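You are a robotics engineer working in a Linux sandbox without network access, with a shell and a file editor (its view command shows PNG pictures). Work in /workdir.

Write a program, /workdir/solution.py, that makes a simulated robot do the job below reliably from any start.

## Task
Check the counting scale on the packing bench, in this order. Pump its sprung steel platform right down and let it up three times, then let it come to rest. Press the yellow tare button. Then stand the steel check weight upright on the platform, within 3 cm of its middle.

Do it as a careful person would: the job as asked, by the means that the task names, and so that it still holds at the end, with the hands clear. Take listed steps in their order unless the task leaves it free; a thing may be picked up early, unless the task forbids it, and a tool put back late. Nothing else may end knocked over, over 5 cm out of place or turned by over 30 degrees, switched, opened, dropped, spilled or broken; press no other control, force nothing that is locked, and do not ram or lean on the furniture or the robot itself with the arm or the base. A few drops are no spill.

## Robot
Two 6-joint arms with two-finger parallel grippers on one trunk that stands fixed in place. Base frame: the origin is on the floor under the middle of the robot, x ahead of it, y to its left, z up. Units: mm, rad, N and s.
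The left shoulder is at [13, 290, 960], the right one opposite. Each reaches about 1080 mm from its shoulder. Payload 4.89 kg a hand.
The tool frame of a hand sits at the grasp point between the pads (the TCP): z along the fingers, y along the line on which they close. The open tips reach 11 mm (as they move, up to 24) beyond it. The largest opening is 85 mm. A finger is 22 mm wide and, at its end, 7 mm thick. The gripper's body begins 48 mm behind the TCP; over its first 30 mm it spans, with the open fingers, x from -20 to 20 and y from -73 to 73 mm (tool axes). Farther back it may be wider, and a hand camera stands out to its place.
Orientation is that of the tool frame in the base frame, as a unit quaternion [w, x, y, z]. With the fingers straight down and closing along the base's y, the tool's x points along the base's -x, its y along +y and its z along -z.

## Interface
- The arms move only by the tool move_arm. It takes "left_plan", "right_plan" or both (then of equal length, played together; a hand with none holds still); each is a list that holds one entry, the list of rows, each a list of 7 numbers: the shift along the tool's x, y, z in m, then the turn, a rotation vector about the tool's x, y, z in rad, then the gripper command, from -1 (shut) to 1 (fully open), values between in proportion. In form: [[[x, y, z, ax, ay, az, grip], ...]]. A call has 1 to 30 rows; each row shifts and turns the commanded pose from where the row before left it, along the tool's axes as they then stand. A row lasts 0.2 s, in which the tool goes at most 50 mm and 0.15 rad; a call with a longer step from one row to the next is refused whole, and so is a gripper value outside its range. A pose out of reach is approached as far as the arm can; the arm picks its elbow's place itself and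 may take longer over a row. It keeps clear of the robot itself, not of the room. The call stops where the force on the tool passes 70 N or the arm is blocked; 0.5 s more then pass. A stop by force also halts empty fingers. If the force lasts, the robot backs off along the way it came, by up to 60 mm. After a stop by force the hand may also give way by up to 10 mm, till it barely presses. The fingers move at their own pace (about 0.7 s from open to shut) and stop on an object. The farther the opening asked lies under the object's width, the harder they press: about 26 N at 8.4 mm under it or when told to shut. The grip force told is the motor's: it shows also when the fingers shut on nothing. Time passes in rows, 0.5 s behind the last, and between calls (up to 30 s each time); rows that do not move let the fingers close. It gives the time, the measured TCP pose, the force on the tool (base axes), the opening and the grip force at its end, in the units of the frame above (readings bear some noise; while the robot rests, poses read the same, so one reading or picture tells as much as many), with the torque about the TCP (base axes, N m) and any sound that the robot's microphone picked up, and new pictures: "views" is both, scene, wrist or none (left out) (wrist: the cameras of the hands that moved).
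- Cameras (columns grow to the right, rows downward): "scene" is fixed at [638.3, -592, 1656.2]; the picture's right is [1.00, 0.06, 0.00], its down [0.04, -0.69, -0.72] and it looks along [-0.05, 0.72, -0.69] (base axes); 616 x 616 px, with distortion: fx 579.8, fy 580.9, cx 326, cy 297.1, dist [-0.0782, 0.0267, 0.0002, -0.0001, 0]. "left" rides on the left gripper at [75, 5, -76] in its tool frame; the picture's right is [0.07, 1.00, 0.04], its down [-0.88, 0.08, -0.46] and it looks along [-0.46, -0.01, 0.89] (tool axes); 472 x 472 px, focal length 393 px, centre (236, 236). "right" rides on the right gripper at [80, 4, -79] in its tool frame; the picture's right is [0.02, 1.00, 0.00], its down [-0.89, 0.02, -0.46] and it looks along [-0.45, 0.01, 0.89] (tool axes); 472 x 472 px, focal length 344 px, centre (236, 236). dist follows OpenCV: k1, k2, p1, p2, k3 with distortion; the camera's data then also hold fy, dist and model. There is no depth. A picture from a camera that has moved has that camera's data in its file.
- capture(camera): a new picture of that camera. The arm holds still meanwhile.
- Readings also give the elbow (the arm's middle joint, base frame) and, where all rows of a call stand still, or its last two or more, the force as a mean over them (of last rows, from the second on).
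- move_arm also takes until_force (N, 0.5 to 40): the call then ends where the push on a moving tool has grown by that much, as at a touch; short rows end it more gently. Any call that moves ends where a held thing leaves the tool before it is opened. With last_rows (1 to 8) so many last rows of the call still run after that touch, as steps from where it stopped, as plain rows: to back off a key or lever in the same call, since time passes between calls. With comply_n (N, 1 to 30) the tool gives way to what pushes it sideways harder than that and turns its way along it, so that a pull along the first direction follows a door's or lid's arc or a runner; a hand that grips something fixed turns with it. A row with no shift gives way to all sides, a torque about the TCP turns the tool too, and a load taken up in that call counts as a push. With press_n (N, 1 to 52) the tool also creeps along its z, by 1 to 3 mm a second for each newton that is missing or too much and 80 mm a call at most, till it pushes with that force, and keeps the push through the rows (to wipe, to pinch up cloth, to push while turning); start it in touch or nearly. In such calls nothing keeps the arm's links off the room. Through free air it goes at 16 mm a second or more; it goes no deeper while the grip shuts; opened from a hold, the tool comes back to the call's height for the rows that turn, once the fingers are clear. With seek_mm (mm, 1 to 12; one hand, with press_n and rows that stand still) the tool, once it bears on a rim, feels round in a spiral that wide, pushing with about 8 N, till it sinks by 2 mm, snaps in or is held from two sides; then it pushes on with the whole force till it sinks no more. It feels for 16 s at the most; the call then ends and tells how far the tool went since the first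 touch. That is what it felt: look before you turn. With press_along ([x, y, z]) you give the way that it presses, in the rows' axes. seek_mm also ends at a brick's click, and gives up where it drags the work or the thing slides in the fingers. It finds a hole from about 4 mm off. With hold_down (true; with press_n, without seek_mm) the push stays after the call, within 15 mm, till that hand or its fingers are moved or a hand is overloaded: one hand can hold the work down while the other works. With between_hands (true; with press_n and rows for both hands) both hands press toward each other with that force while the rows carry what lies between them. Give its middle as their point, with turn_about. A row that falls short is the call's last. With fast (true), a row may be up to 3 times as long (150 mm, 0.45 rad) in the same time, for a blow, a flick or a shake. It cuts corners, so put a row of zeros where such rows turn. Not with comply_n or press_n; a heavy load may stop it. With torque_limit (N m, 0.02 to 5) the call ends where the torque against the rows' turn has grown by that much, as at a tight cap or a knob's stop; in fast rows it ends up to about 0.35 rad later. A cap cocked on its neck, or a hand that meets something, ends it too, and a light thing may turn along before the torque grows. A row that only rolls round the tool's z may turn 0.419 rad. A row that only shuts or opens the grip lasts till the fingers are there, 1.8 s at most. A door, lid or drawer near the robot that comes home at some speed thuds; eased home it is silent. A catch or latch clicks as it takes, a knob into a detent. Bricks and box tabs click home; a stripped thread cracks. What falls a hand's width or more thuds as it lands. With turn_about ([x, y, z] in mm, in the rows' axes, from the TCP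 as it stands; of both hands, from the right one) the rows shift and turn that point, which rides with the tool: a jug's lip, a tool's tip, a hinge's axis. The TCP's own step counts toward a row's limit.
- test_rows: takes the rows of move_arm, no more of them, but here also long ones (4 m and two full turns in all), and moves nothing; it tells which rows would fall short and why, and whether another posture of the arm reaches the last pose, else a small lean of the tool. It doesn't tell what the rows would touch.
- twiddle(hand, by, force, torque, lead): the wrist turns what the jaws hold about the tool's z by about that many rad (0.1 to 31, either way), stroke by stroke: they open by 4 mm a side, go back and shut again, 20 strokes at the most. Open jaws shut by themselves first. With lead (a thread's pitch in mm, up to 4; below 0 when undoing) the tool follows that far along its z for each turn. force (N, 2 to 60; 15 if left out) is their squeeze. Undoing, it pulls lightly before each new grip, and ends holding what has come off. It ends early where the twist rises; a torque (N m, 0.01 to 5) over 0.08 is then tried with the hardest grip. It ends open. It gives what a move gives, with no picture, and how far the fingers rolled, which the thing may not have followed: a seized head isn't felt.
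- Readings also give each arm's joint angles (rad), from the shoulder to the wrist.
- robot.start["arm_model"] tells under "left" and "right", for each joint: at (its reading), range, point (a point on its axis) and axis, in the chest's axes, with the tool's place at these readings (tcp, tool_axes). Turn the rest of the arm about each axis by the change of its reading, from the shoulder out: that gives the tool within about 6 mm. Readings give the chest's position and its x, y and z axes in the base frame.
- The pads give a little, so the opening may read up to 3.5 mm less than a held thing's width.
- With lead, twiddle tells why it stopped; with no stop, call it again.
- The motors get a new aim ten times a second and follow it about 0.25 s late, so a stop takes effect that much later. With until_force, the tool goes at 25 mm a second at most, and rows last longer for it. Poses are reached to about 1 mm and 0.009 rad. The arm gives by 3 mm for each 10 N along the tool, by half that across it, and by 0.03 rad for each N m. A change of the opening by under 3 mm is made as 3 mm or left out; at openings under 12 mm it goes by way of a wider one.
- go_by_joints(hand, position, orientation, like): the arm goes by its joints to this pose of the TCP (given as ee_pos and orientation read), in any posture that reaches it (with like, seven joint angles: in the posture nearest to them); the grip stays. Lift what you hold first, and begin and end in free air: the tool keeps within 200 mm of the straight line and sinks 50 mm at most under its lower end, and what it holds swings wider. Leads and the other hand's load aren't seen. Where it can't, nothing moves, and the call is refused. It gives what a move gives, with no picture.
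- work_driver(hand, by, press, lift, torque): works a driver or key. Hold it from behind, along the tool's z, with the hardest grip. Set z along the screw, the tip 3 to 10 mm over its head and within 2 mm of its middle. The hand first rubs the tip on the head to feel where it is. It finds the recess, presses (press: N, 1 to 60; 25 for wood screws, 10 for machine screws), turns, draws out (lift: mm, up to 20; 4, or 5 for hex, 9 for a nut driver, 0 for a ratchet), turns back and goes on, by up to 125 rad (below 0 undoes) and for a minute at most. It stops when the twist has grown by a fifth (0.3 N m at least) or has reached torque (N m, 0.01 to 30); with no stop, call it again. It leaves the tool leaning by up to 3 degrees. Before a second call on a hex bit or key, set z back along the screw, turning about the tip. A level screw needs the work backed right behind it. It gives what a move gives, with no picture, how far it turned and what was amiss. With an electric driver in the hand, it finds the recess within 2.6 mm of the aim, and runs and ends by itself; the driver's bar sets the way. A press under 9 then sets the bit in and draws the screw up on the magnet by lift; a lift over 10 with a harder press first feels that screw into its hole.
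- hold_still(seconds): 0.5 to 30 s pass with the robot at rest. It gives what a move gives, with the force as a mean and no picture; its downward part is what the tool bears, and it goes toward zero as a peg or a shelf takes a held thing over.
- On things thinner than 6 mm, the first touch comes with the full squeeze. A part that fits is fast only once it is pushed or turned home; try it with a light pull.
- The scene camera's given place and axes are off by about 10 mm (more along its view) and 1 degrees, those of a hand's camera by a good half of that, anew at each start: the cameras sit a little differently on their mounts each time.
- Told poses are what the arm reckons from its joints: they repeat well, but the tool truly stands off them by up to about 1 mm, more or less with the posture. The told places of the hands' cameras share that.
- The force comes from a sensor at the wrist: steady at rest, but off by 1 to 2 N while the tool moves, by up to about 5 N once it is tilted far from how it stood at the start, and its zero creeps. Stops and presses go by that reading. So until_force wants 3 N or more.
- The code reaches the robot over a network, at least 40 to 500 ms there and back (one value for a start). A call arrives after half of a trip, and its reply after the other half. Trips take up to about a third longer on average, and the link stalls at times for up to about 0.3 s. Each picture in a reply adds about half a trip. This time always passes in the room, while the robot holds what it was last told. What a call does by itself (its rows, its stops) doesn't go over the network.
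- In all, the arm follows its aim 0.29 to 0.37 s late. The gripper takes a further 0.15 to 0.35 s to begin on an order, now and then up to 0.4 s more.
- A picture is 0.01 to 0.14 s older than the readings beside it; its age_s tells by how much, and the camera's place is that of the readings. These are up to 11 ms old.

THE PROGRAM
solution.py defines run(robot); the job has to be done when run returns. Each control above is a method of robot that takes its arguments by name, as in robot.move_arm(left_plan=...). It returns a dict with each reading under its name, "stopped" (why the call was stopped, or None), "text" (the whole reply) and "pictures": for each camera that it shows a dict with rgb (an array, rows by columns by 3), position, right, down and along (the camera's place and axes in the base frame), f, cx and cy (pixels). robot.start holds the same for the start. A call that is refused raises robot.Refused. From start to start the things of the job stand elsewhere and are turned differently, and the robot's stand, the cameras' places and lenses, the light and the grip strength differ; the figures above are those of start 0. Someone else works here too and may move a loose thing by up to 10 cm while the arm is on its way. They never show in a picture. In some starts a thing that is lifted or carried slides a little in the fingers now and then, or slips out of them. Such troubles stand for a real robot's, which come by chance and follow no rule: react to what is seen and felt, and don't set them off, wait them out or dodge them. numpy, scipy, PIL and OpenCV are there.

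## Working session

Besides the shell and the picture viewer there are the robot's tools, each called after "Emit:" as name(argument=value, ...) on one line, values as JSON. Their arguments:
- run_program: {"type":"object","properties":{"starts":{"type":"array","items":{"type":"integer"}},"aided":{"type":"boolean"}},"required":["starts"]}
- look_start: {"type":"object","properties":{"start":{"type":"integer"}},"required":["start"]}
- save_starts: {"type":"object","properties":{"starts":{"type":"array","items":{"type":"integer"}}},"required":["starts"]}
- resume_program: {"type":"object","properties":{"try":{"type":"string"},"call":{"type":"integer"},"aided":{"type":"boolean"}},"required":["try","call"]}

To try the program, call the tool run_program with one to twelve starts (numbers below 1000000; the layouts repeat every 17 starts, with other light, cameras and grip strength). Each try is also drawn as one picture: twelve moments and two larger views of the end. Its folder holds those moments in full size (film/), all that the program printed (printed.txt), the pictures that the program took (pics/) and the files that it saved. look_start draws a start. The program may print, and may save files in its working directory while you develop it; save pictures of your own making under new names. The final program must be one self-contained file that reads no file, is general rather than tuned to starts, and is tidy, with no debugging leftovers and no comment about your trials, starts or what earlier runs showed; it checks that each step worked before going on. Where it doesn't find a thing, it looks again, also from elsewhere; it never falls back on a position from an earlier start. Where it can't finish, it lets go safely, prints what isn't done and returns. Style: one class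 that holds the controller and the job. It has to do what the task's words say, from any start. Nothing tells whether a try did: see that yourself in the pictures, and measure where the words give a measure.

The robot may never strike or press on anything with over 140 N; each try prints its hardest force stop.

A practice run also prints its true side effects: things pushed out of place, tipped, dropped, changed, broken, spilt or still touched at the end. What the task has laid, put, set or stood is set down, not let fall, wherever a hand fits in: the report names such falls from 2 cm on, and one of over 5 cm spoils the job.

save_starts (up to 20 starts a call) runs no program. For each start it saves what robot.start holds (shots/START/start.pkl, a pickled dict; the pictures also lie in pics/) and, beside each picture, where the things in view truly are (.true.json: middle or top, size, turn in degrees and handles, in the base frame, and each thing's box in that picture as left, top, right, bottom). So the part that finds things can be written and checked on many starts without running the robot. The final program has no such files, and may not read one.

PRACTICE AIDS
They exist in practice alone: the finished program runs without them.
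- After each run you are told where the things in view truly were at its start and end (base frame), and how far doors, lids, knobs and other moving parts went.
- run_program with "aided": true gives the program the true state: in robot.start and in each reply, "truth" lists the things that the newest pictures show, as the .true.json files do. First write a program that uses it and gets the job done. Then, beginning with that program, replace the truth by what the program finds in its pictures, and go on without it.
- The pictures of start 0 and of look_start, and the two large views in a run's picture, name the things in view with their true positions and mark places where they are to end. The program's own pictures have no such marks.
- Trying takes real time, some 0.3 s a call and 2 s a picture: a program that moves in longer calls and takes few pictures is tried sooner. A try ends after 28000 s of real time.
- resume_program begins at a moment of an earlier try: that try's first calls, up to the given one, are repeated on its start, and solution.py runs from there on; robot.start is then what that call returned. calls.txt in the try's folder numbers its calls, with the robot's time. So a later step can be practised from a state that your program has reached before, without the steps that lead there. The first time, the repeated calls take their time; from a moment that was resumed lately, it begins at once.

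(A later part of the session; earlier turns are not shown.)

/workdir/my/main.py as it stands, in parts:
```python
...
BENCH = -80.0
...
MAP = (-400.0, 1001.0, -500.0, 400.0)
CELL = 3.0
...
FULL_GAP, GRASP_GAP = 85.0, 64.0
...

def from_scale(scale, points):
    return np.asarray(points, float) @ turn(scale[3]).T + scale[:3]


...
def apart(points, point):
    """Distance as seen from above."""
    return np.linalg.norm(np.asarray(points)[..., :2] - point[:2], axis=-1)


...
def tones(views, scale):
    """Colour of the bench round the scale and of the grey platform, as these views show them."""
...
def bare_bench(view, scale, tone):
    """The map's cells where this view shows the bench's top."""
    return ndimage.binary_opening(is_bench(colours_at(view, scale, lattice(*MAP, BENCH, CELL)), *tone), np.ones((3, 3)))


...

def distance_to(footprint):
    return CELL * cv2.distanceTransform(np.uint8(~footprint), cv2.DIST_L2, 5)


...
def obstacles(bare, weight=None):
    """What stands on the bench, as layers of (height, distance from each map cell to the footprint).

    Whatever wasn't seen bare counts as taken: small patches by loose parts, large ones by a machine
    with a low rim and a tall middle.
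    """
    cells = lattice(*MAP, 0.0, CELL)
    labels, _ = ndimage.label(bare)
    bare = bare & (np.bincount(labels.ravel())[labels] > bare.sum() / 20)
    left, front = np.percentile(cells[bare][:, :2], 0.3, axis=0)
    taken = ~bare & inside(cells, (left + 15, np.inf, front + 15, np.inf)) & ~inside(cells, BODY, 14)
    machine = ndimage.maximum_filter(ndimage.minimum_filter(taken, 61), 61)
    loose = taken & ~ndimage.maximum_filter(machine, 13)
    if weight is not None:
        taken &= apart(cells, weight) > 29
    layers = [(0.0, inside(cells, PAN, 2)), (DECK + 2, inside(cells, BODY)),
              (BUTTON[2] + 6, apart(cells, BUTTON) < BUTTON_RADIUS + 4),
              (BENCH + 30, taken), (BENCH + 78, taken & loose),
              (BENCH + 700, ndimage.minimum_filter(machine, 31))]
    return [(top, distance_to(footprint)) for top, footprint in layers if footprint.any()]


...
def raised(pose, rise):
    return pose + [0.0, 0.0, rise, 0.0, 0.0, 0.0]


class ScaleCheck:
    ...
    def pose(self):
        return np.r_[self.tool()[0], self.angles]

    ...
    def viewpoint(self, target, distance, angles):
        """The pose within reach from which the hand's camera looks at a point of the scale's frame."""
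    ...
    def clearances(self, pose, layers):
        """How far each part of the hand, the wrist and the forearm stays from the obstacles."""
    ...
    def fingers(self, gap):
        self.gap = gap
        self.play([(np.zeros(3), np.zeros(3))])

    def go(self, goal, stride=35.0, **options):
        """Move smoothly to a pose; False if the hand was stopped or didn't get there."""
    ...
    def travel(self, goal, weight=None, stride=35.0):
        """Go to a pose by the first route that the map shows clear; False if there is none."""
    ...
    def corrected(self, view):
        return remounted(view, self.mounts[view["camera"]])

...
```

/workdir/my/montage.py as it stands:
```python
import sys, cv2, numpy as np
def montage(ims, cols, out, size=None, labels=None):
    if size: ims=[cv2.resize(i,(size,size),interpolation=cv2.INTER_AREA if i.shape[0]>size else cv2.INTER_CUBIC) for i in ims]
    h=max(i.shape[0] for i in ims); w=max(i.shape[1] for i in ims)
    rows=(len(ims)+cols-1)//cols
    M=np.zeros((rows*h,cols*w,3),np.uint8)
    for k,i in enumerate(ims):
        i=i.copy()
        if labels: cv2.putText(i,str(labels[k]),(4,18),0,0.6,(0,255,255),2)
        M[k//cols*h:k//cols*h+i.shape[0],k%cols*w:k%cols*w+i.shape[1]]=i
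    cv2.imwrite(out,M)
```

```bash
cd /workdir && sed -n 420,900p solution.py
```

```text
# ---------------------------------------------------------------- the robot and its job

def raised(pose, rise):
    return pose + [0.0, 0.0, rise, 0.0, 0.0, 0.0]


class ScaleCheck:
    """The controller of the right arm, and the job."""

    def __init__(self, robot):
        self.robot = robot
        self.state = robot.start
        model = robot.start["arm_model"]["right"]
        joints = np.array(model["point"]) @ robot.start["chest axes"] + robot.start["chest position"]
        self.base = joints[0]
        self.side = (joints[6] - joints[0]) @ model["axis"][1]
        position, axes = self.tool()
        rolled = self.attitude(np.r_[position, 0.0, 0.0, 0.0]).T @ axes
        self.angles = np.array([0.0, 0.0, np.arctan2(rolled[1, 0], rolled[0, 0])])
        self.gap = FULL_GAP
        camera = robot.start["pictures"]["right"]
        self.eye = axes.T @ (camera["position"] - position)
        self.gaze = axes.T @ (np.array(camera["along"]) - 0.12 * np.array(camera["down"]))
        self.scale = None
        self.sightings = []
        self.mounts = {}
        self.tones = {}
        self.bare = None
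        self.taken_from = None

    # ------------------------------------------------------------ kinematics

    def tool(self, hand="right"):
        w, x, y, z = self.state[f"{hand}_orientation"]
        return np.array(self.state[f"{hand}_ee_pos"], float), Rotation.from_quat([x, y, z, w]).as_matrix()

    def pose(self):
        return np.r_[self.tool()[0], self.angles]

    def heading(self, point):
        """Direction of the arm's plane when the hand hangs over this point."""
        x, y = point[:2] - self.base[:2]
        return np.arctan2(y, x) - np.arcsin(np.clip(self.side / np.hypot(x, y), -1, 1))

    def attitude(self, pose):
        swing, tilt, roll = pose[3:]
        c, s = np.cos(tilt), np.sin(tilt)
        return turn(self.heading(pose) + swing) @ [[c, 0, -s], [0, 1, 0], [s, 0, c]] @ FINGERS_DOWN @ turn(roll)

    def wrist(self, pose):
        """The wrist's three joints, from the forearm outward, and the angle of the last one."""
        axes = self.attitude(pose)
        outer = pose[:3] - HAND_LENGTH * axes[:, 2]
        normal = turn(self.heading(outer))[:, 1]
        link = np.cross(axes[:, 2], normal)
        link /= np.linalg.norm(link)
        middle = outer - WRIST_LINK * link
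        return middle - self.side * normal, middle, outer, np.arctan2(link @ axes[:, 1], -link @ axes[:, 0])

    def reaches(self, pose):
        inner, _, outer, twist = self.wrist(pose)
        return (np.linalg.norm(inner - self.base) < REACH and apart(outer, self.base) > 235
                and abs(twist) < 3.0 and twist * pose[5] >= 0)

    def above(self, grasp, rise):
        """The pose on the way to a grasp; a steeply tilted hand comes in aslant, to keep the place in view."""
        back = rise * max(0.0, grasp[4] - 0.6) * turn(self.heading(grasp) + grasp[3])[:, 0]
        return raised(grasp, rise) - np.r_[back, 0.0, 0.0, 0.0]

    def drawn_back(self, pose, distance):
        """The pose moved toward the arm's base, though not into the robot's own space."""
        distance = np.clip(apart(pose, self.base) - 460, 0, distance)
        return pose - np.r_[distance * turn(self.heading(pose))[:, 0], 0.0, 0.0, 0.0]

    def viewpoint(self, target, distance, angles):
        """The pose within reach from which the hand's camera looks at a point of the scale's frame."""
        target = from_scale(self.scale, target)
        for back, slant in product(range(0, 600, 10), (1.0, 0.8, 0.6, 0.4)):
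            pose = np.r_[target, np.multiply(angles, [1.0, slant, 1.0])]
            for _ in range(5):
                pose[:3] = target - self.attitude(pose) @ (self.eye + distance * self.gaze)
            pose = self.drawn_back(pose, back)
            if self.reaches(pose):
                return pose
        return self.pose()

    def fingertips_on(self, point):
        """The most upright pose in which the tips of the shut fingers touch this point of the scale."""
        for tilt in (0.0, 0.3, 0.55, 0.8, 1.0):
            pose = np.r_[from_scale(self.scale, point), 0.25, tilt, np.pi]
            pose[:3] -= self.attitude(pose) @ [-11.0 if tilt else 0.0, 0.0, 23.5]
            if self.reaches(raised(pose, 70)):
                return pose
        raise RuntimeError("the scale is out of reach")

    def clearances(self, pose, layers):
        """How far each part of the hand, the wrist and the forearm stays from the obstacles."""
        inner, middle, _, _ = self.wrist(pose)
        span = np.linalg.norm(inner - self.base)
        back = (self.base - inner) / span
        upward = UP - back[2] * back
        bend = np.arccos(np.clip((FOREARM ** 2 + span ** 2 - UPPER_ARM ** 2) / (2 * FOREARM * span), -1, 1))
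        forearm = np.cos(bend) * back + np.sin(bend) * upward / np.linalg.norm(upward)
        arm = ([inner + share * (middle - inner) for share in (-0.2, 0.2, 0.6, 1.0)]
               + [inner + length * forearm for length in (50, 110, 170, 230)])
        centres = to_scale(self.scale, np.vstack([pose[:3] + HAND_SPHERES[:, :3] @ self.attitude(pose).T, arm]))
        cells, z = map_cells(centres), centres[:, 2]
        nearest = np.min([np.hypot(distance[cells], np.maximum(z - top, 0)) for top, distance in layers], axis=0)
        return nearest - np.r_[HAND_SPHERES[:, 3], np.full(len(arm), 54.0)]

    # ------------------------------------------------------------ moving

    def play(self, steps, hand="right", **options):
        """Run steps of (shift, turn) in the tool's axes; False if the robot stopped them."""
        grip = 2 * (self.gap if hand == "right" else FULL_GAP) / FULL_GAP - 1
        rows = [[*map(float, shift / 1000), *map(float, twist), grip] for shift, twist in steps]
        for first in range(0, len(rows), 30):
            self.state = self.robot.move_arm(**{f"{hand}_plan": [rows[first:first + 30]]}, **options)
            if self.state["stopped"]:
                if options.get("until_force", 8) == 8 or "as much as was asked" not in self.state["stopped"]: print("  DBG stop", self.state["time"], self.state["stopped"][:200])
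                return False
        return True

    def shift(self, offset, stride=15.0, hand="right", **options):
        """Move the commanded pose in a straight line, and rest for a steady force reading."""
        count = int(np.linalg.norm(offset) / stride) + 1
        step, still = self.tool(hand)[1].T @ offset / count, np.zeros(3)
        return self.play([(step, still)] * count + [(still, still)] * 2, hand, **options)

    def fingers(self, gap):
        self.gap = gap
        self.play([(np.zeros(3), np.zeros(3))])

    def go(self, goal, stride=35.0, **options):
        """Move smoothly to a pose; False if the hand was stopped or didn't get there."""
        start, (position, axes) = self.pose(), self.tool()
        error = Rotation.from_matrix(self.attitude(start).T @ axes).as_rotvec()
        turning = np.abs(goal - start)[3:].sum() + np.linalg.norm(error)
        length = np.linalg.norm(goal[:3] - position)
        count = int(max(length / stride, (turning + length / 400) / 0.13)) + 4
        pace = np.minimum(np.minimum(np.arange(count) + 1, count - np.arange(count)), 2)
        steps, passed = [], [(start, axes)]
        for share in np.cumsum(pace) / pace.sum():
            pose = start + share * (goal - start)
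            turned = self.attitude(pose) @ Rotation.from_rotvec((1 - share) * error).as_matrix()
            steps.append((axes.T @ (pose[:3] - position), Rotation.from_matrix(axes.T @ turned).as_rotvec()))
            position, axes = pose[:3], turned
            passed.append((pose, turned))
        ran = self.play(steps, **options)
        position, axes = self.tool()
        misses = [np.linalg.norm(pose[:3] - position) + 100 * np.linalg.norm(turned - axes) for pose, turned in passed]
        self.angles = (goal if ran else passed[np.argmin(misses)][0])[3:]
        if misses[-1] > 6: print("  DBG miss", goal.round(2), round(misses[-1], 1))
        return ran and misses[-1] < 15

    def routes(self, goal):
        """Lists of poses that lead to the goal, the best first."""
        start = self.pose()
        if self.holds_weight():
            ends = to_scale(self.scale, [start[:3], goal[:3]])
            for points in carrying_ways(self.bare, *ends):
                shares = apart(points, ends[0]) / (apart(points, ends[0]) + apart(points, ends[1]) + 1e-6)
                stops = np.c_[from_scale(self.scale, points), start[3:] + shares[:, None] * (goal - start)[3:]]
                if all(self.reaches(stop) for stop in stops):
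                    yield [start, *stops, goal]
        for first, second in sorted(product((0, 100, 200, 300), repeat=2), key=sum):
            yield [start, self.drawn_back(start, first), self.drawn_back(goal, second), goal]

    def travel(self, goal, weight=None, stride=35.0):
        """Go to a pose by the first route that the map shows clear; False if there is none."""
        layers = obstacles(self.bare, weight)
        wanted = min(20.0, *(self.clearances(end, layers).min() for end in (self.pose(), goal))) - 2
        most, route = -np.inf, None
        for stops in self.routes(goal):
            room = min(self.clearances(pose, layers).min()
                       for a, b in zip(stops, stops[1:]) for pose in np.linspace(a, b, 16))
            if room > most:
                most, route = room, stops
            if most > wanted:
                break
        if most < 15: print("  DBG travel", to_scale(self.scale, np.array(route)[:, :3])[:, :2].round().tolist(), goal[3:].round(2), round(most))
        return most > 0 and all(self.go(b, stride) for a, b in zip(route, route[1:]) if not np.allclose(a, b))

    def height(self):
        return self.tool()[0][2]

    def upward_force(self):
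        return self.state["right_wrist_force"][2]

    def bottom_out(self, depth, step):
        """Push down by `depth`, then on in steps till nothing gives; the whole push is returned."""
        unloaded = self.upward_force()
        self.shift(-depth * UP, stride=6.0)
        while self.upward_force() - unloaded < 55 and depth < 70:
            before = self.height()
            self.shift(-step * UP)
            depth += step
            if before - self.height() < 0.13 * step + 0.1:
                break
        return depth

    def holds_weight(self):
        """Whether the fingers, given time to close after a stopped move, are kept apart by the weight."""
        if self.gap == 0 and self.state["stopped"]:
            self.state = self.robot.hold_still(seconds=1.5)
        return self.gap == 0 and 15 < self.state["right_finger_gap"] < 58

    # ------------------------------------------------------------ looking

    def picture(self, camera="right"):
        return make_view(camera, self.robot.capture(camera=camera)["pictures"][camera])

    def corrected(self, view):
        return remounted(view, self.mounts[view["camera"]])

    def sight(self, view):
        """Take a view of the scale into its pose and the cameras' mounts; False if it doesn't show it."""
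        found = sight_scale(view)
        if found is not None:
            self.sightings.append((view, found[1]))
            self.scale, self.mounts = adjust(self.sightings, found[0])
        return found is not None

    def search(self, area, camera="right"):
        """Take a picture, add it to the map, and return the likeliest places of the weight in the area."""
        view = self.corrected(self.picture(camera))
        if camera != "scene":
            self.bare |= bare_bench(view, self.scale, self.tones[camera])
        found = spot_weights(view, self.scale, self.tones[camera], area)
        if area != MAP: print("DBG", *[f"{s:.2f}@{p[0]:.0f},{p[1]:.0f}" for s, p in found[:1]], end=";")
        return found

    def weight_near(self, place, least=0.62):
        """Where a close picture shows the upright weight about this place, or None."""
        found = self.search(square(place, 160))
        return found[0][1] if found and found[0][0] > least else None

    # ------------------------------------------------------------ the scale

    def find_scale(self):
        """Clear the left arm away, then find the scale and measure it from two sides."""
        self.sight(make_view("scene", self.robot.start["pictures"]["scene"]))
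        self.shift(np.array([300.0, 300.0, 1330.0]) - self.tool("left")[0], stride=35.0, hand="left")
        for heading, tilt in product((0.8, 0.3, -0.2, 1.2), (0.2, 0.5)):
            if self.scale is not None or self.sight(self.picture("scene")):
                break
            self.go(np.r_[self.base + turn(heading) @ [520.0, 0.0, 350.0], 0.0, tilt, 0.0])
            self.sight(self.picture())
        if self.scale is None:
            raise RuntimeError("the scale wasn't found")
        for roll, tilt in ((0.0, 0.25), (np.pi, 0.85)):
            for target, distance in (((15, -65, 0), 400), ((50, -110, 0), 430), ((0, -120, 0), 330)):
                self.go(self.viewpoint(target, distance, (0.25 if roll else 0.0, tilt, roll)))
                if self.sight(self.picture()):
                    break
        if "right" not in self.mounts:
            raise RuntimeError("the scale wasn't seen from close by")

    def pump(self):
        """Push the platform to its stop and let it up, three times."""
        self.fingers(0.0)
        touching = self.fingertips_on([0.0, 0.0, 0.0])
        if not self.go(raised(touching, 30)):
            raise RuntimeError("the hand didn't get over the platform")
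        push, tops = PAN_TRAVEL + 5, []
        for _ in range(3):
            touched = not self.shift(-55 * UP, stride=4.0, until_force=4)
            tops.append(self.height())
            if not touched or tops[-1] < tops[0] - 4:
                raise RuntimeError("the platform wasn't felt at its full height")
            push = self.bottom_out(push - 5, 5.0)
            bottom = self.height()
            self.shift((push + 10) * UP)
            if not 12.8 < tops[-1] - bottom < 14.2: print("DBG stroke", round(tops[-1] - bottom, 1))
            push -= 5
            if tops[-1] - bottom < PAN_TRAVEL / 2.5:
                raise RuntimeError("the platform didn't go right down")
        felt = self.scale[2] + bottom + PAN_TRAVEL - touching[2]
        self.scale, self.mounts = adjust(self.sightings, self.scale, felt)
        print("DBG scale", self.scale.round(2), len(self.sightings))

    def let_rest(self):
        """Stand clear and wait till two pictures in a row show the platform at its resting height."""
        self.go(self.viewpoint((15, -65, 0), 330, (0.25, 0.85, np.pi)))
        calm = 0
        for _ in range(8):
            self.state = self.robot.hold_still(seconds=1.5)
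            calm = calm + 1 if platform_is_up(self.corrected(self.picture()), self.scale) else 0
            if calm == 2:
                return
        raise RuntimeError("the platform didn't come to rest")

    def tare(self):
        """Press the button to its stop, and tell by the depth of that stop that it was the button."""
        touching = self.fingertips_on(BUTTON)
        if not (self.go(raised(touching, 60)) and self.go(raised(touching, 6), stride=15.0)):
            raise RuntimeError("the hand didn't get over the button")
        push = self.bottom_out(6 + BUTTON_TRAVEL + 2, 3.0)
        depth = touching[2] - self.height()
        self.shift((push + 100) * UP)
        if abs(depth - 5) > 0.7: print("  DBG tare", round(depth, 1))
        if abs(depth - BUTTON_TRAVEL) > 2.5:
            raise RuntimeError("the button wasn't felt to go in")

    # ------------------------------------------------------------ the weight

    def survey(self, targets):
        """Map the bench anew from these viewpoints; the places that may be the weight's, the best first."""
        views = {camera: [self.corrected(view) for view, _ in self.sightings if view["camera"] == camera]
                 for camera in self.mounts}
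        self.tones = {camera: tones(views[camera], self.scale) for camera in views}
        self.bare = np.any([bare_bench(view, self.scale, self.tones["right"]) for view in views["right"]], axis=0)
        found = self.search(MAP, "scene") if "scene" in self.mounts else []
        for x, y in targets:
            if self.travel(self.viewpoint((x, y, BENCH), 480, (0.25, 0.9, np.pi))):
                found += self.search(MAP)
        places = []
        for score, place in sorted(found, key=lambda entry: -entry[0]):
            if score > 0.45 and all(apart(place, other) > 35 for other in places):
                places.append(place)
        return places

    def find_weight(self):
        """The place of the upright weight, confirmed from close above it."""
        for targets in (SURVEY, SURVEY + WIDER_SURVEY):
            for place in self.survey(targets)[:4]:
                grasp = self.plan_grasp(place)
                if grasp is not None and self.travel(self.above(grasp, HOVER), place):
                    weight = self.weight_near(place)
                    if weight is not None:
                        return weight
        raise RuntimeError("the weight wasn't found standing within reach")

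    def plan_placing(self, grasp):
        """The pose in which a weight taken with this grasp stands on the platform's middle, or None."""
        centre = from_scale(self.scale, [0.0, 0.0, GRASP_HEIGHT])
        for swing in np.linspace(grasp[3], np.copysign(0.25, grasp[3]), 4):
            pose = np.r_[centre, swing, grasp[4:]]
            if abs(swing) < 0.9 and self.reaches(raised(pose, HOVER)) and self.reaches(pose):
                return pose
        return None

    def plan_grasp(self, weight, failed=()):
        """The grasp with level pads that keeps farthest from the weight's neighbours, or None."""
        layers = obstacles(self.bare, weight)
        centre = from_scale(self.scale, weight + GRASP_HEIGHT * UP)
        least, best = np.inf, None
        for tilt, swing, side in product(np.arange(0.25, 1.06, 0.1), np.arange(0.2, 1.65, 0.1), (1, -1)):
            pose = np.r_[centre, side * swing, tilt, side * np.pi]
            if not (self.reaches(pose) and self.reaches(raised(pose, HOVER))) or self.plan_placing(pose) is None:
                continue
            way = [pose, raised(pose, 25), self.above(pose, 50), raised(pose, HOVER), self.above(pose, HOVER)]
            room = np.array([self.clearances(stop, layers) for stop in way])
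            cost = (np.exp(-np.maximum(room, -15) / 5).sum() + 0.3 * (tilt - 0.6) ** 2 + 0.03 * swing ** 2
                    + 0.05 * (side * self.angles[2] < 0) + 30 * sum(apart(pose[3:], bad[3:]) < 0.3 for bad in failed))
            if cost < least and room[-2:].min() > 0:
                least, best, tight = cost, pose, room.min()
        if best is None or tight < 8: print("DBG grasp", best is not None and (*best[3:5].round(2).tolist(), round(tight)), end=";")
        return best

    def close_in(self, grasp, weight):
        """Lower the open fingers round the weight, looking at it on the way; False if it isn't there."""
        for rise, least in ((HOVER, 0.62), (50, 0.55), (0, 0.45)):
            if rise < HOVER and not self.go(self.above(grasp, rise), stride=6.0, until_force=8):
                return False
            seen = self.weight_near(weight, least)
            if seen is None or apart(seen, weight) > 6:
                return False
            grasp[:2] = from_scale(self.scale, seen)[:2]
        return True

    def pick(self, weight):
        """Take the weight and lift it; False if it was lost from sight or from the fingers."""
        self.fingers(GRASP_GAP)
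        failed = []
        for _ in range(6):
            grasp = self.plan_grasp(weight, failed)
            if grasp is None or not self.travel(self.above(grasp, HOVER), weight):
                return False
            if self.close_in(grasp, weight):
                self.fingers(0.0)
                print("DBG grip", self.state["right_finger_gap"], self.state["right_grasp_force"], self.state["time"])
                if self.holds_weight():
                    self.taken_from = grasp
                    rise = min(HOVER, self.scale[2] + BENCH + GRASP_HEIGHT + HOVER - grasp[2])
                    return self.go(raised(grasp, rise), stride=20.0) and self.holds_weight()
                self.fingers(GRASP_GAP)
            self.go(self.above(grasp, HOVER), stride=20.0)
            seen = self.weight_near(weight)
            if seen is None:
                return False
            if apart(seen, weight) < 6:
                failed.append(grasp)
            weight = seen
        return False

    def set_down(self, pose):
        """Carry the weight over this pose, lower it till it is borne, and let go; False if it got lost."""
        over = np.r_[pose[:2], self.scale[2] + BENCH + GRASP_HEIGHT + HOVER, pose[3:]]
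        if not (self.travel(over, to_scale(self.scale, self.taken_from[:3]), 25.0) and self.holds_weight()):
            return False
        self.shift(np.zeros(3))
        hanging = self.upward_force()
        while self.upward_force() - hanging < 3.5:
            if self.height() < pose[2] - 15 or not self.holds_weight():
                return False
            if self.upward_force() - hanging < 1.5:
                self.shift((pose[2] - 16 - self.height()) * UP, stride=3.0, until_force=3)
            self.shift(-1.0 * UP)
        print("DBG set", round(self.height() - pose[2], 1), self.state["right_finger_gap"], end=";")
        self.fingers(GRASP_GAP)
        return self.go(self.above(self.pose(), HOVER), stride=20.0)

    def place_weight(self):
        """Stand the weight on the platform, and see from clear above that it stands in the middle."""
        weight = None
        for _ in range(6):
            self.fingers(FULL_GAP)
            if self.pick(self.find_weight() if weight is None else weight):
                placed = self.set_down(self.plan_placing(self.taken_from))
                weight = self.weight_near(np.zeros(3)) if placed else None
                if weight is not None and weight[2] == LOADED_PAN and apart(weight, np.zeros(3)) < 20:
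                    return
            else:
                weight = None
            if self.holds_weight():
                raise RuntimeError("the weight couldn't be carried to the platform")
        raise RuntimeError("the weight couldn't be stood on the platform")

    # ------------------------------------------------------------ the job

    def let_go(self):
        """Put back whatever is held, and lift the hand off the work."""
        if self.holds_weight() and not self.set_down(self.taken_from) and self.holds_weight():
            self.shift(-(HOVER + 15) * UP, stride=4.0, until_force=4)
            self.fingers(GRASP_GAP)
        self.shift(60 * UP, until_force=10)

    def run(self):
        steps = [("finding the scale", self.find_scale), ("pumping the platform", self.pump),
                 ("letting it come to rest", self.let_rest), ("pressing the tare button", self.tare),
                 ("standing the weight on the platform", self.place_weight)]
        for index, (_, step) in enumerate(steps):
            try:
                step()
            except (RuntimeError, self.robot.Refused) as trouble:
                print(f"Stopped, as {trouble}. Not done: {', '.join(name for name, _ in steps[index:])}.")
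                self.let_go()
                return
        print("Done: the platform is pumped, the scale is tared and the weight stands on it.")


def run(robot):
    ScaleCheck(robot).run()
```

```bash
cd /workdir && cp solution.py my/v3_dbg.py && python - <<'EOF'
import re
s = open('solution.py').read()
# drop debug lines
s = "\n".join(l for l in s.split("\n") if 'DBG' not in l)
def rep(a, b):
    global s
    assert s.count(a) == 1, (s.count(a), a)
    s = s.replace(a, b)
rep("least, best, tight = cost, pose, room.min()", "least, best = cost, pose")
rep('''def raised(pose, rise):
    return pose + [0.0, 0.0, rise, 0.0, 0.0, 0.0]


class ScaleCheck''', '''class ScaleCheck''')
rep('''def from_scale(scale, points):''', '''def raised(pose, rise):
    return pose + [0.0, 0.0, rise, 0.0, 0.0, 0.0]


def from_scale(scale, points):''')
rep('''def distance_to(footprint):''', '''def grown(footprint, margin):
    """The footprint widened on all sides, or narrowed by a margin below zero."""
    change = ndimage.maximum_filter if margin > 0 else ndimage.minimum_filter
    return change(footprint, 2 * round(abs(margin) / CELL) + 1)


def distance_to(footprint):''')
rep('''    machine = ndimage.maximum_filter(ndimage.minimum_filter(taken, 61), 61)
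    loose = taken & ~ndimage.maximum_filter(machine, 13)
''', '''    machine = grown(grown(taken, -90), 90)
    loose = taken & ~grown(machine, 18)
''')
rep('''              (BENCH + 30, taken), (BENCH + 78, taken & loose),
              (BENCH + 700, ndimage.minimum_filter(machine, 31))]''',
'''              (BENCH + 30, taken), (BENCH + 78, taken & loose), (BENCH + 700, grown(machine, -45))]''')
rep('''        wanted = min(20.0, *(self.clearances(end, layers).min() for end in (self.pose(), goal))) - 2
        most, route = -np.inf, None
''', '''        here, there = (self.clearances(end, layers).min() - 2 for end in (self.pose(), goal))
        most, route = -np.inf, None
''')
rep('''            if most > wanted:
                break
        return most > 0 and all(self.go(b, stride) for a, b in zip(route, route[1:]) if not np.allclose(a, b))''',
'''            if most > min(here, there, 18):
                break
        legs = [b for a, b in zip(route, route[1:]) if not np.allclose(a, b)]
        return most > min(here, 0) and all(self.go(stop, stride) for stop in legs)''')
rep('''    def survey(self, targets):
        """Map the bench anew from these viewpoints; the places that may be the weight's, the best first."""
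        views = {camera: [self.corrected(view) for view, _ in self.sightings if view["camera"] == camera]
                 for camera in self.mounts}
        self.tones = {camera: tones(views[camera], self.scale) for camera in views}
        self.bare = np.any([bare_bench(view, self.scale, self.tones["right"]) for view in views["right"]], axis=0)
        found''', '''    def begin_map(self):
        """Learn the bench's colour, and where it is bare, from the pictures of the scale."""
        views = {camera: [self.corrected(view) for view, _ in self.sightings if view["camera"] == camera]
                 for camera in self.mounts}
        self.tones = {camera: tones(views[camera], self.scale) for camera in views}
        self.bare = np.any([bare_bench(view, self.scale, self.tones["right"]) for view in views["right"]], axis=0)

    def survey(self, targets):
        """Look at these points of the bench; the places that may be the weight's, the best first."""
        found''')
rep('''        weight = None
        for _ in range(6):
            self.fingers(FULL_GAP)
''', '''        self.begin_map()
        weight = None
        for _ in range(6):
            self.fingers(FULL_GAP)
''')
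rep('''apart(weight, np.zeros(3)) < 20:
                    return
''', '''apart(weight, np.zeros(3)) < 20:
                    self.travel(self.viewpoint(weight, 360, self.angles))
                    return
''')
open('my/main.py','w').write(s)
EOF
cat > my/dbg_tail.py <<'EOF'


# ---- development tracing (not part of the final program)
def _trace():
    def wrap(name, show):
        inner = getattr(ScaleCheck, name)
        def outer(self, *a, **k):
            r = inner(self, *a, **k)
            t = show(self, r, *a, **k)
            if t: print(t, end="; ")
            return r
        setattr(ScaleCheck, name, outer)
    def s_play(self, r, steps, hand="right", **o):
        st = self.state["stopped"]
        if st and (o.get("until_force", 8) == 8 or "as much as was asked" not in st):
            return f"\nSTOP {self.state['time']} {st[:70]}"
    wrap("play", s_play)
    wrap("search", lambda self, r, area, camera="right": None if area == MAP else " ".join(f"{s:.2f}@{p[0]:.0f},{p[1]:.0f}" for s, p in r[:1]) or "none")
    wrap("travel", lambda self, r, *a, **k: None if r else "travel False")
    wrap("survey", lambda self, r, *a: "survey " + str([p[:2].round().astype(int).tolist() for p in r]))
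    wrap("plan_grasp", lambda self, r, *a: "nograsp" if r is None else None)
    wrap("pick", lambda self, r, *a: f"pick {r} {self.state['right_finger_gap']}")
    wrap("pump", lambda self, r: f"DBG scale {self.scale.round(2)} {len(self.sightings)}\n")
_trace()
EOF
cat > my/mk.sh <<'EOF'
#!/bin/bash
# mk.sh [tail files...] : solution.py = main + tails
cd /workdir; cat my/main.py "$@" > solution.py; python -m py_compile solution.py && wc -l solution.py
EOF
chmod +x my/mk.sh; my/mk.sh my/dbg_tail.py; cat my/exp_drop.py; cat my/replay.py; cat my/show.py; awk 'length>120' my/main.py
```

```text
898 solution.py


import pickle
class Exp(ScaleCheck):
    def place_weight(self):
        self.fingers(FULL_GAP)
        w=self.find_weight(); self.pick(w)
        g=self.plan_placing(self.taken_from); a=self.pose(); over=np.r_[g[:2],a[2],g[3:]]
        sens=[to_scale(self.scale,t['centre']) for t in self.robot.capture(camera='scene')['truth'] if 'sensor' in t['name']]
        rng=np.random.default_rng(int(abs(a[0])*10))
        A=to_scale(self.scale,a[:3]); x=rng.uniform(120,min(380,A[0]-10)); share=1-x/A[0]
        self.go(a+(share-0.05)*(over-a),25.)
        d=self.tool()[1].T@(over-a)[:3]; d*=25/np.linalg.norm(d)
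        self.gap=60.; self.play([(d,np.zeros(3))]*3)
        self.state=self.robot.hold_still(seconds=4); self.fingers(FULL_GAP)
        log=[]
        def snap(cam='right'):
            r=self.robot.capture(camera=cam); v=self.corrected(make_view(cam,r['pictures'][cam])); v['rgb']=r['pictures'][cam]['rgb']
            t=[t for t in r['truth'] if 'weight' in t['name']]; log.append((v,t)); return t[0] if t else None
        T=snap('scene')
        for x,y in SURVEY:
            if self.travel(self.viewpoint((x,y,BENCH),480,(0.25,0.9,np.pi))): T=snap() or T
        print('\nDROP at',(A*(1-share)).round(),T and (to_scale(self.scale,T['centre']).round(),T['tilt'],T['yaw']))
        if T:
            p=to_scale(self.scale,T['centre'])
            for dist in (330,240):
                if self.travel(self.viewpoint(p,dist,(0.25,0.5,np.pi))): snap()
        pickle.dump((self.scale,self.tones,log),open('drop.pkl','wb'))
def run(robot):
    Exp(robot).run()
import sys,glob,os,pickle,re; sys.path[:0]=['/workdir','/workdir/my']
import numpy as np, data, solution as S
np.set_printoptions(suppress=True,precision=2,linewidth=200)
def views(run):
    out={}
    for f in sorted(glob.glob(f'/workdir/runs/{run}/pics/*.png')):
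        k=f.split('/')[-1][:-4]; p=data.loadpic(f); v=S.make_view(k.split('_')[1],p); v['rgb']=p['rgb']; out[k]=v
    return out
def calibrated(run):
    V=views(run); f=f'/workdir/runs/{run}/cal.pkl'
    keys=['000_scene']+[k for k in V if k.endswith('right') and k!='000_right'][:2]
    if not os.path.exists(f):
        sg=[]
        for k in keys:
            r=S.sight_scale(V[k])
            if r: sg.append((V[k],r[1])); pose=r[0]
        z=float(re.findall(r'DBG scale \[ *\S+ +\S+ +(\S+)',open(f'/workdir/runs/{run}/printed.txt').read())[-1])
        pickle.dump(S.adjust(sg,pose,z),open(f,'wb'))
    pose,err=pickle.load(open(f,'rb'))
    V={k:S.remounted(v,err[v['camera']]) for k,v in V.items() if v['camera'] in err}
    tone={c:S.tones([V[k] for k in keys if k.endswith(c)],pose) for c in err}
    return V,pose,tone
if __name__=='__main__':
    for run in sys.argv[1:]:
        V,pose,tone=calibrated(run)
        for k,v in list(V.items())[6:]:
            F=S.spot_weights(v,pose,tone[v['camera']],S.MAP)
            print(k,round(S.to_scale(pose,v['position'])[2]),[(round(float(s),2),p.round(1).tolist()) for s,p in F[:3]])
import sys,glob,cv2; sys.path.insert(0,'/workdir/my')
from montage import montage
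run=sys.argv[1]; a,b=int(sys.argv[2]),int(sys.argv[3]); size=int(sys.argv[4]) if len(sys.argv)>4 else 280
F=sorted(glob.glob(f'/workdir/runs/{run}/pics/*.png'))[a:b]
montage([cv2.imread(f) for f in F],1400//size,'/workdir/my/m0.png',size=size,labels=[f.split('/')[-1][:-4] for f in F])
    legs = np.array([risk[map_cells(np.linspace(point, points, 40))].mean(0) * apart(points, point) for point in points])
```

Emit:
run_program(starts=[30,22,40,41,42,44,45,46])

```text
start 30: the program ran to its end; ended at 656 s after 298 calls; force stops 0; side effects: none; picture: runs/013_start30/film.png
truly, at the start (base frame, mm): counting scale platform middle [752.0, 188.0, 960.0], slid to 0.0 (shut -2.0, open 14.0); counting scale tare button middle [674.0, 2.0, 946.0], slid to -0.0 (shut 0.0, open 5.0); five hundred gram check weight middle [926.0, -400.0, 910.0], turned 160.0 degrees; counting scale pan top [752.0, 188.0, 964.0], turned -49.0 degrees
truly, at the end (base frame, mm): counting scale platform middle [752.0, 188.0, 960.0], slid to 0.0 (shut -2.0, open 14.0); counting scale tare button middle [674.0, 2.0, 946.0], slid to -0.0 (shut 0.0, open 5.0); five hundred gram check weight middle [783.0, 10.0, 910.0], turned -177.0 degrees; counting scale pan top [752.0, 188.0, 964.0], turned -49.0 degrees; finished sensor middle [901.0, -146.0, 921.0], turned -68.0 degrees; finished sensor middle [1032.0, -73.0, 921.0], turned -40.0 degrees; finished sensor middle [832.0, -281.0, 921.0], turned -25.0 degrees; pens drawer middle [710.0, 59.0, 756.0], slid to 0.0 (shut 0.0, open 408.0); blister sealer ram middle [1056.0, -289.0, 1097.0], slid to 0.0 (shut 0.0, open 55.0)
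truly, parts that move: counting scale platform slides from -2 (shut) to 14 (open) mm: 0 at the start, 0 to 14 on the way, 0 at the end; counting scale tare button slides from 0 (shut) to 5 (open) mm: -0 at the start, -0 to 5 on the way, -0 at the end; pens drawer slides from 0 (shut) to 408 (open) mm: 0 at the start, 0 to 0 on the way, 0 at the end; blisters drawer slides from 0 (shut) to 408 (open) mm: 0 at the start, 0 to 0 on the way, 0 at the end; blister sealer ram slides from 0 (shut) to 55 (open) mm: 0 at the start, 0 to 0 on the way, 0 at the end; blister sealer lever turns from 0 (shut) to 80 (open) degrees: -0 at the start, -0 to -0 on the way, -0 at the end; blister sealer heat switch turns from 0 (shut) to 90 (open) degrees: 0 at the start, 0 to 0 on the way, 0 at the end; labels drawer slides from 0 (shut) to 408 (open) mm: 0 at the start, 0 to 0 on the way, 0 at the end
 hand): the force on the tool changed by as muc; 0.87@155,-91; 0.91@155,-92; 0.93@155,-92; 
STOP 368.0 stopped in row 12 (right hand): the force on the tool changed by as mu; 0.91@155,-92; 0.73@158,-94; 0.94@155,-92; 
STOP 382.3 stopped in row 7 (right hand): the force on the tool changed by as muc; 0.78@158,-92; 0.83@155,-91; 
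STOP 392.9 stopped in row 14 (right hand): the force on the tool changed by as mu; 0.85@155,-91; 0.87@155,-91; 0.90@154,-92; 
STOP 406.2 stopped in row 6 (right hand): the force on the tool changed by as muc; 0.87@155,-92; 0.91@155,-92; 0.92@155,-92; 
STOP 421.2 stopped in row 12 (right hand): the force on the tool changed by as mu; 0.91@155,-92; pick False 64.3; survey [[156, -92], [396, -4], [406, -110], [431, -272], [315, -90], [371, -264]]; 0.91@155,-92; 0.88@155,-91; 0.90@155,-91; 
STOP 466.7 stopped in row 6 (right hand): the force on the tool changed by as muc; 0.84@155,-92; 0.91@155,-92; 0.92@155,-92; 
STOP 481.4 stopped in row 11 (right hand): the force on the tool changed by as mu; 0.91@155,-92; 0.75@157,-90; 0.93@155,-92; 
STOP 495.6 stopped in row 7 (right hand): the force on the tool changed by as muc; 0.79@157,-93; 0.84@155,-91; 
STOP 506.3 stopped in row 14 (right hand): the force on the tool changed by as mu; 0.85@155,-92; 0.88@154,-92; 0.90@155,-91; 
STOP 519.7 stopped in row 6 (right hand): the force on the tool changed by as muc; 0.84@155,-91; 0.90@155,-92; 0.93@155,-92; 
STOP 534.7 stopped in row 12 (right hand): the force on the tool changed by as mu; 0.91@154,-92; pick False 64.3; survey [[156, -92], [396, -5], [406, -110], [432, -272], [315, -90]]; 0.91@155,-92; 0.88@155,-91; 0.90@155,-91; 
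STOP 579.9 stopped in row 6 (right hand): the force on the tool changed by as muc; 0.88@154,-91; 0.91@155,-92; 0.93@155,-92; 
STOP 594.6 stopped in row 11 (right hand): the force on the tool changed by as mu; 0.91@155,-92; 0.78@157,-93; 0.94@155,-92; 
STOP 608.7 stopped in row 7 (right hand): the force on the tool changed by as muc; 0.74@157,-90; 0.83@155,-91; 
STOP 619.3 stopped in row 14 (right hand): the force on the tool changed by as mu; 0.84@155,-91; 0.88@155,-91; 0.90@155,-91; 
STOP 632.6 stopped in row 6 (right hand): the force on the tool changed by as muc; 0.88@155,-91; 0.91@155,-92; 0.92@155,-92; 
STOP 647.6 stopped in row 12 (right hand): the force on the tool changed by as mu; 0.91@154,-92; pick False 64.3; Stopped, as the weight couldn't be stood on the platform. Not done: standing the weight on the platform.

start 22: the program ran to its end; ended at 208 s after 114 calls; force stops 0; side effects: none; picture: runs/013_start22/film.png
truly, at the start (base frame, mm): counting scale platform middle [729.0, 277.0, 953.0], slid to 0.0 (shut -2.0, open 14.0); counting scale tare button middle [671.0, 85.0, 939.0], slid to -0.0 (shut 0.0, open 5.0); five hundred gram check weight middle [983.0, -344.0, 903.0], turned -103.0 degrees; counting scale pan top [729.0, 277.0, 957.0], turned -44.0 degrees
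truly, at the end (base frame, mm): counting scale platform middle [729.0, 277.0, 951.0], slid to 2.0 (shut -2.0, open 14.0); counting scale tare button middle [671.0, 85.0, 939.0], slid to -0.0 (shut 0.0, open 5.0); five hundred gram check weight middle [730.0, 277.0, 981.0], turned -61.0 degrees; counting scale pan top [729.0, 277.0, 955.0], turned -44.0 degrees; finished sensor middle [892.0, -20.0, 914.0], turned -72.0 degrees; pens drawer middle [700.0, 145.0, 749.0], slid to 0.0 (shut 0.0, open 408.0)
truly, parts that move: counting scale platform slides from -2 (shut) to 14 (open) mm: 0 at the start, 0 to 14 on the way, 2 at the end; counting scale tare button slides from 0 (shut) to 5 (open) mm: -0 at the start, -0 to 5 on the way, -0 at the end; pens drawer slides from 0 (shut) to 408 (open) mm: 0 at the start, 0 to 0 on the way, 0 at the end; blisters drawer slides from 0 (shut) to 408 (open) mm: 0 at the start, 0 to 0 on the way, 0 at the end; blister sealer ram slides from 0 (shut) to 55 (open) mm: 0 at the start, 0 to 0 on the way, 0 at the end; blister sealer heat switch turns from 0 (shut) to 90 (open) degrees: 0 at the start, 0 to 0 on the way, 0 at the end
DBG scale [729.76 277.54 957.16   5.52] 3
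; survey [[614, -271], [458, 95], [300, -266], [364, -230], [358, -133], [296, -80], [301, -130], [300, 94]]; 0.80@612,-273; 0.83@612,-274; 0.82@614,-273; 0.71@613,-273; pick True 41.6; 
STOP 109.5 stopped in row 9 (right hand): the held thing left the tool; the comma; travel False; survey [[472, -238], [300, -266], [358, -134], [458, 95], [295, -80], [301, -130]]; 0.80@472,-238; 0.82@472,-238; 0.80@473,-237; 0.66@472,-238; 
STOP 148.0 stopped in row 9 (right hand): the held thing left the tool; the comma; pick False 0.0; survey [[476, -228], [458, 94], [302, -264], [359, -133], [296, -80], [300, -130]]; 0.85@476,-227; 0.84@476,-226; 0.79@477,-226; 0.66@476,-227; pick True 41.9; 0.93@-0,1; Done: the platform is pumped, the scale is tared and the weight stands on it.

start 40: the program ran to its end; ended at 163 s after 71 calls; force stops 0; side effects: none; picture: runs/013_start40/film.png
truly, at the start (base frame, mm): counting scale platform middle [750.0, 245.0, 957.0], slid to 0.0 (shut -2.0, open 14.0); counting scale tare button middle [692.0, 53.0, 943.0], slid to -0.0 (shut 0.0, open 5.0); five hundred gram check weight middle [937.0, -305.0, 907.0], turned 78.0 degrees; counting scale pan top [750.0, 245.0, 961.0], turned -43.0 degrees
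truly, at the end (base frame, mm): counting scale platform middle [750.0, 245.0, 955.0], slid to 2.0 (shut -2.0, open 14.0); counting scale tare button middle [692.0, 53.0, 943.0], slid to -0.0 (shut 0.0, open 5.0); five hundred gram check weight middle [750.0, 245.0, 985.0], turned 116.0 degrees; counting scale pan top [750.0, 245.0, 959.0], turned -43.0 degrees; finished sensor middle [804.0, -31.0, 918.0], turned -53.0 degrees
truly, parts that move: counting scale platform slides from -2 (shut) to 14 (open) mm: 0 at the start, 0 to 14 on the way, 2 at the end; counting scale tare button slides from 0 (shut) to 5 (open) mm: -0 at the start, -0 to 5 on the way, -0 at the end; pens drawer slides from 0 (shut) to 408 (open) mm: 0 at the start, 0 to 0 on the way, 0 at the end; blisters drawer slides from 0 (shut) to 408 (open) mm: 0 at the start, 0 to 0 on the way, 0 at the end; blister sealer ram slides from 0 (shut) to 55 (open) mm: 0 at the start, 0 to 0 on the way, 0 at the end
DBG scale [751.2  245.88 961.78   5.53] 3
; survey [[506, -272], [197, -163], [283, -36], [272, -180], [312, 82], [234, -133], [320, -97], [234, -214], [454, 91]]; 0.77@512,-274; 0.82@512,-275; 0.81@513,-274; 0.75@512,-273; pick True 42.1; 0.83@-0,0; Done: the platform is pumped, the scale is tared and the weight stands on it.

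start 41: the program ran to its end; ended at 150 s after 68 calls; force stops 0; side effects: none; picture: runs/013_start41/film.png
truly, at the start (base frame, mm): counting scale platform middle [690.0, 225.0, 964.0], slid to 0.0 (shut -2.0, open 14.0); counting scale tare button middle [637.0, 31.0, 950.0], slid to -0.0 (shut 0.0, open 5.0); five hundred gram check weight middle [905.0, -380.0, 915.0], turned -123.0 degrees; counting scale pan top [690.0, 225.0, 968.0], turned -42.0 degrees
truly, at the end (base frame, mm): counting scale platform middle [690.0, 225.0, 962.0], slid to 2.0 (shut -2.0, open 14.0); counting scale tare button middle [637.0, 31.0, 950.0], slid to -0.0 (shut 0.0, open 5.0); five hundred gram check weight middle [691.0, 225.0, 993.0], turned -84.0 degrees; counting scale pan top [690.0, 225.0, 966.0], turned -42.0 degrees
truly, parts that move: counting scale platform slides from -2 (shut) to 14 (open) mm: 0 at the start, 0 to 14 on the way, 2 at the end; counting scale tare button slides from 0 (shut) to 5 (open) mm: -0 at the start, -0 to 5 on the way, -0 at the end; pens drawer slides from 0 (shut) to 408 (open) mm: 0 at the start, 0 to 0 on the way, 0 at the end; blisters drawer slides from 0 (shut) to 408 (open) mm: 0 at the start, 0 to 0 on the way, 0 at the end; blister sealer ram slides from 0 (shut) to 55 (open) mm: 0 at the start, 0 to 0 on the way, 0 at the end; blister sealer heat switch turns from 0 (shut) to 90 (open) degrees: 0 at the start, 0 to 0 on the way, 0 at the end
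DBG scale [690.11 224.47 968.11   5.55] 3
; survey [[564, -306], [340, -278], [400, -237], [306, -70], [282, 40], [294, -120], [348, -238], [388, -291]]; 0.82@563,-305; 0.75@562,-306; 0.81@562,-306; 0.68@562,-306; pick True 41.2; 0.78@1,1; Done: the platform is pumped, the scale is tared and the weight stands on it.

start 42: the program ran to its end; ended at 140 s after 70 calls; force stops 0; side effects: none; picture: runs/013_start42/film.png
truly, at the start (base frame, mm): counting scale platform middle [780.0, 187.0, 951.0], slid to 0.0 (shut -2.0, open 14.0); counting scale tare button middle [706.0, 0.0, 937.0], slid to -0.0 (shut 0.0, open 5.0); five hundred gram check weight middle [978.0, -339.0, 901.0], turned 167.0 degrees; counting scale pan top [780.0, 187.0, 955.0], turned -48.0 degrees
truly, at the end (base frame, mm): counting scale platform middle [780.0, 187.0, 949.0], slid to 2.0 (shut -2.0, open 14.0); counting scale tare button middle [706.0, 0.0, 937.0], slid to -0.0 (shut 0.0, open 5.0); five hundred gram check weight middle [782.0, 187.0, 979.0], turned -157.0 degrees; counting scale pan top [780.0, 187.0, 953.0], turned -48.0 degrees; finished sensor middle [838.0, -71.0, 912.0], turned -1.0 degrees; finished sensor middle [988.0, -47.0, 912.0], turned -85.0 degrees; finished sensor middle [1032.0, 117.0, 912.0], turned -87.0 degrees; pens drawer middle [740.0, 57.0, 747.0], slid to 0.0 (shut 0.0, open 408.0)
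truly, parts that move: counting scale platform slides from -2 (shut) to 14 (open) mm: 0 at the start, 0 to 14 on the way, 2 at the end; counting scale tare button slides from 0 (shut) to 5 (open) mm: -0 at the start, -0 to 5 on the way, -0 at the end; pens drawer slides from 0 (shut) to 408 (open) mm: 0 at the start, 0 to 0 on the way, 0 at the end; blisters drawer slides from 0 (shut) to 408 (open) mm: 0 at the start, 0 to 0 on the way, 0 at the end; blister sealer ram slides from 0 (shut) to 55 (open) mm: 0 at the start, 0 to 0 on the way, 0 at the end
DBG scale [780.6  187.62 955.28   5.44] 3
; survey [[521, -202], [252, 112], [288, 18], [338, -17], [209, -159], [485, -221], [254, -108]]; 0.78@525,-201; 0.90@525,-201; 0.89@525,-200; 0.88@525,-200; pick True 41.2; 0.81@1,1; Done: the platform is pumped, the scale is tared and the weight stands on it.

start 44: the program ran to its end; ended at 134 s after 69 calls; force stops 0; side effects: none; picture: runs/013_start44/film.png
truly, at the start (base frame, mm): counting scale platform middle [750.0, 234.0, 960.0], slid to 0.0 (shut -2.0, open 14.0); counting scale tare button middle [689.0, 42.0, 947.0], slid to -0.0 (shut 0.0, open 5.0); five hundred gram check weight middle [672.0, -13.0, 911.0], turned -117.0 degrees; counting scale pan top [750.0, 234.0, 964.0], turned -44.0 degrees
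truly, at the end (base frame, mm): counting scale platform middle [750.0, 234.0, 959.0], slid to 2.0 (shut -2.0, open 14.0); counting scale tare button middle [689.0, 42.0, 947.0], slid to -0.0 (shut 0.0, open 5.0); five hundred gram check weight middle [751.0, 234.0, 989.0], turned -105.0 degrees; counting scale pan top [750.0, 234.0, 963.0], turned -44.0 degrees; finished sensor middle [804.0, 1.0, 921.0], turned -10.0 degrees; finished sensor middle [769.0, -135.0, 921.0], turned 5.0 degrees; finished sensor middle [948.0, 161.0, 921.0], turned 12.0 degrees; pens drawer middle [720.0, 102.0, 757.0], slid to 0.0 (shut 0.0, open 408.0)
truly, parts that move: counting scale platform slides from -2 (shut) to 14 (open) mm: 0 at the start, 0 to 14 on the way, 2 at the end; counting scale tare button slides from 0 (shut) to 5 (open) mm: -0 at the start, -0 to 5 on the way, -0 at the end; pens drawer slides from 0 (shut) to 408 (open) mm: 0 at the start, 0 to 0 on the way, 0 at the end; blisters drawer slides from 0 (shut) to 408 (open) mm: 0 at the start, 0 to 0 on the way, 0 at the end; blister sealer ram slides from 0 (shut) to 55 (open) mm: 0 at the start, 0 to 0 on the way, 0 at the end; labels drawer slides from 0 (shut) to 408 (open) mm: 0 at the start, 0 to 0 on the way, 0 at the end
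DBG scale [750.64 232.46 964.97   5.51] 3
; survey [[116, -232], [243, -279], [172, -152], [171, 50], [222, -106]]; 0.91@116,-232; 0.81@116,-232; 0.82@116,-232; 0.74@116,-232; pick True 42.0; 0.91@0,2; Done: the platform is pumped, the scale is tared and the weight stands on it.

start 45: the program ran to its end; ended at 132 s after 65 calls; force stops 0; side effects: none; picture: runs/013_start45/film.png
truly, at the start (base frame, mm): counting scale platform middle [724.0, 193.0, 964.0], slid to 0.0 (shut -2.0, open 14.0); counting scale tare button middle [660.0, 2.0, 950.0], slid to -0.0 (shut 0.0, open 5.0); five hundred gram check weight middle [794.0, -239.0, 915.0], turned -49.0 degrees; counting scale pan top [724.0, 193.0, 968.0], turned -45.0 degrees
truly, at the end (base frame, mm): counting scale platform middle [724.0, 193.0, 962.0], slid to 2.0 (shut -2.0, open 14.0); counting scale tare button middle [660.0, 2.0, 950.0], slid to -0.0 (shut 0.0, open 5.0); five hundred gram check weight middle [724.0, 193.0, 993.0], turned -25.0 degrees; counting scale pan top [724.0, 193.0, 966.0], turned -45.0 degrees; finished sensor middle [721.0, -85.0, 925.0], turned -21.0 degrees; finished sensor middle [904.0, 111.0, 925.0], turned -42.0 degrees; finished sensor middle [836.0, -35.0, 925.0], turned -69.0 degrees
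truly, parts that move: counting scale platform slides from -2 (shut) to 14 (open) mm: 0 at the start, 0 to 14 on the way, 2 at the end; counting scale tare button slides from 0 (shut) to 5 (open) mm: -0 at the start, -0 to 5 on the way, -0 at the end; pens drawer slides from 0 (shut) to 408 (open) mm: 0 at the start, 0 to 0 on the way, 0 at the end; blisters drawer slides from 0 (shut) to 408 (open) mm: 0 at the start, 0 to 0 on the way, 0 at the end; blister sealer ram slides from 0 (shut) to 55 (open) mm: 0 at the start, 0 to 0 on the way, 0 at the end; blister sealer heat switch turns from 0 (shut) to 90 (open) degrees: 0 at the start, 0 to 0 on the way, 0 at the end
DBG scale [723.28 192.54 968.33   5.5 ] 3
; survey [[352, -256], [159, -214], [282, -92], [216, -62], [232, 64]]; 0.79@354,-258; 0.79@355,-258; 0.76@355,-257; 0.79@354,-257; pick True 41.9; 0.87@1,1; Done: the platform is pumped, the scale is tared and the weight stands on it.

start 46: the program ran to its end; ended at 145 s after 68 calls; force stops 0; side effects: none; picture: runs/013_start46/film.png
truly, at the start (base frame, mm): counting scale platform middle [781.0, 110.0, 948.0], slid to 0.0 (shut -2.0, open 14.0); counting scale tare button middle [696.0, -73.0, 934.0], slid to -0.0 (shut 0.0, open 5.0); five hundred gram check weight middle [853.0, -413.0, 899.0], turned 161.0 degrees; counting scale pan top [781.0, 110.0, 952.0], turned -51.0 degrees; finished sensor middle [777.0, -274.0, 909.0], turned -8.0 degrees
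truly, at the end (base frame, mm): counting scale platform middle [781.0, 110.0, 946.0], slid to 2.0 (shut -2.0, open 14.0); counting scale tare button middle [696.0, -73.0, 934.0], slid to -0.0 (shut 0.0, open 5.0); five hundred gram check weight middle [782.0, 111.0, 977.0], turned -162.0 degrees; counting scale pan top [781.0, 110.0, 950.0], turned -51.0 degrees; finished sensor middle [924.0, -194.0, 909.0], turned -32.0 degrees; finished sensor middle [777.0, -274.0, 909.0], turned -8.0 degrees
truly, parts that move: counting scale platform slides from -2 (shut) to 14 (open) mm: 0 at the start, 0 to 14 on the way, 2 at the end; counting scale tare button slides from 0 (shut) to 5 (open) mm: -0 at the start, -0 to 5 on the way, -0 at the end; pens drawer slides from 0 (shut) to 408 (open) mm: 0 at the start, 0 to 0 on the way, 0 at the end; blisters drawer slides from 0 (shut) to 408 (open) mm: 0 at the start, 0 to 0 on the way, 0 at the end; blister sealer ram slides from 0 (shut) to 55 (open) mm: 0 at the start, 0 to 0 on the way, 0 at the end
DBG scale [780.71 109.89 952.59   5.38] 3
; survey [[454, -268], [331, -232], [284, -101], [373, -80], [257, -266]]; 0.76@454,-268; 0.77@453,-269; 0.83@454,-269; 0.79@455,-268; pick True 41.8; 0.79@-0,3; Done: the platform is pumped, the scale is tared and the weight stands on it.
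```

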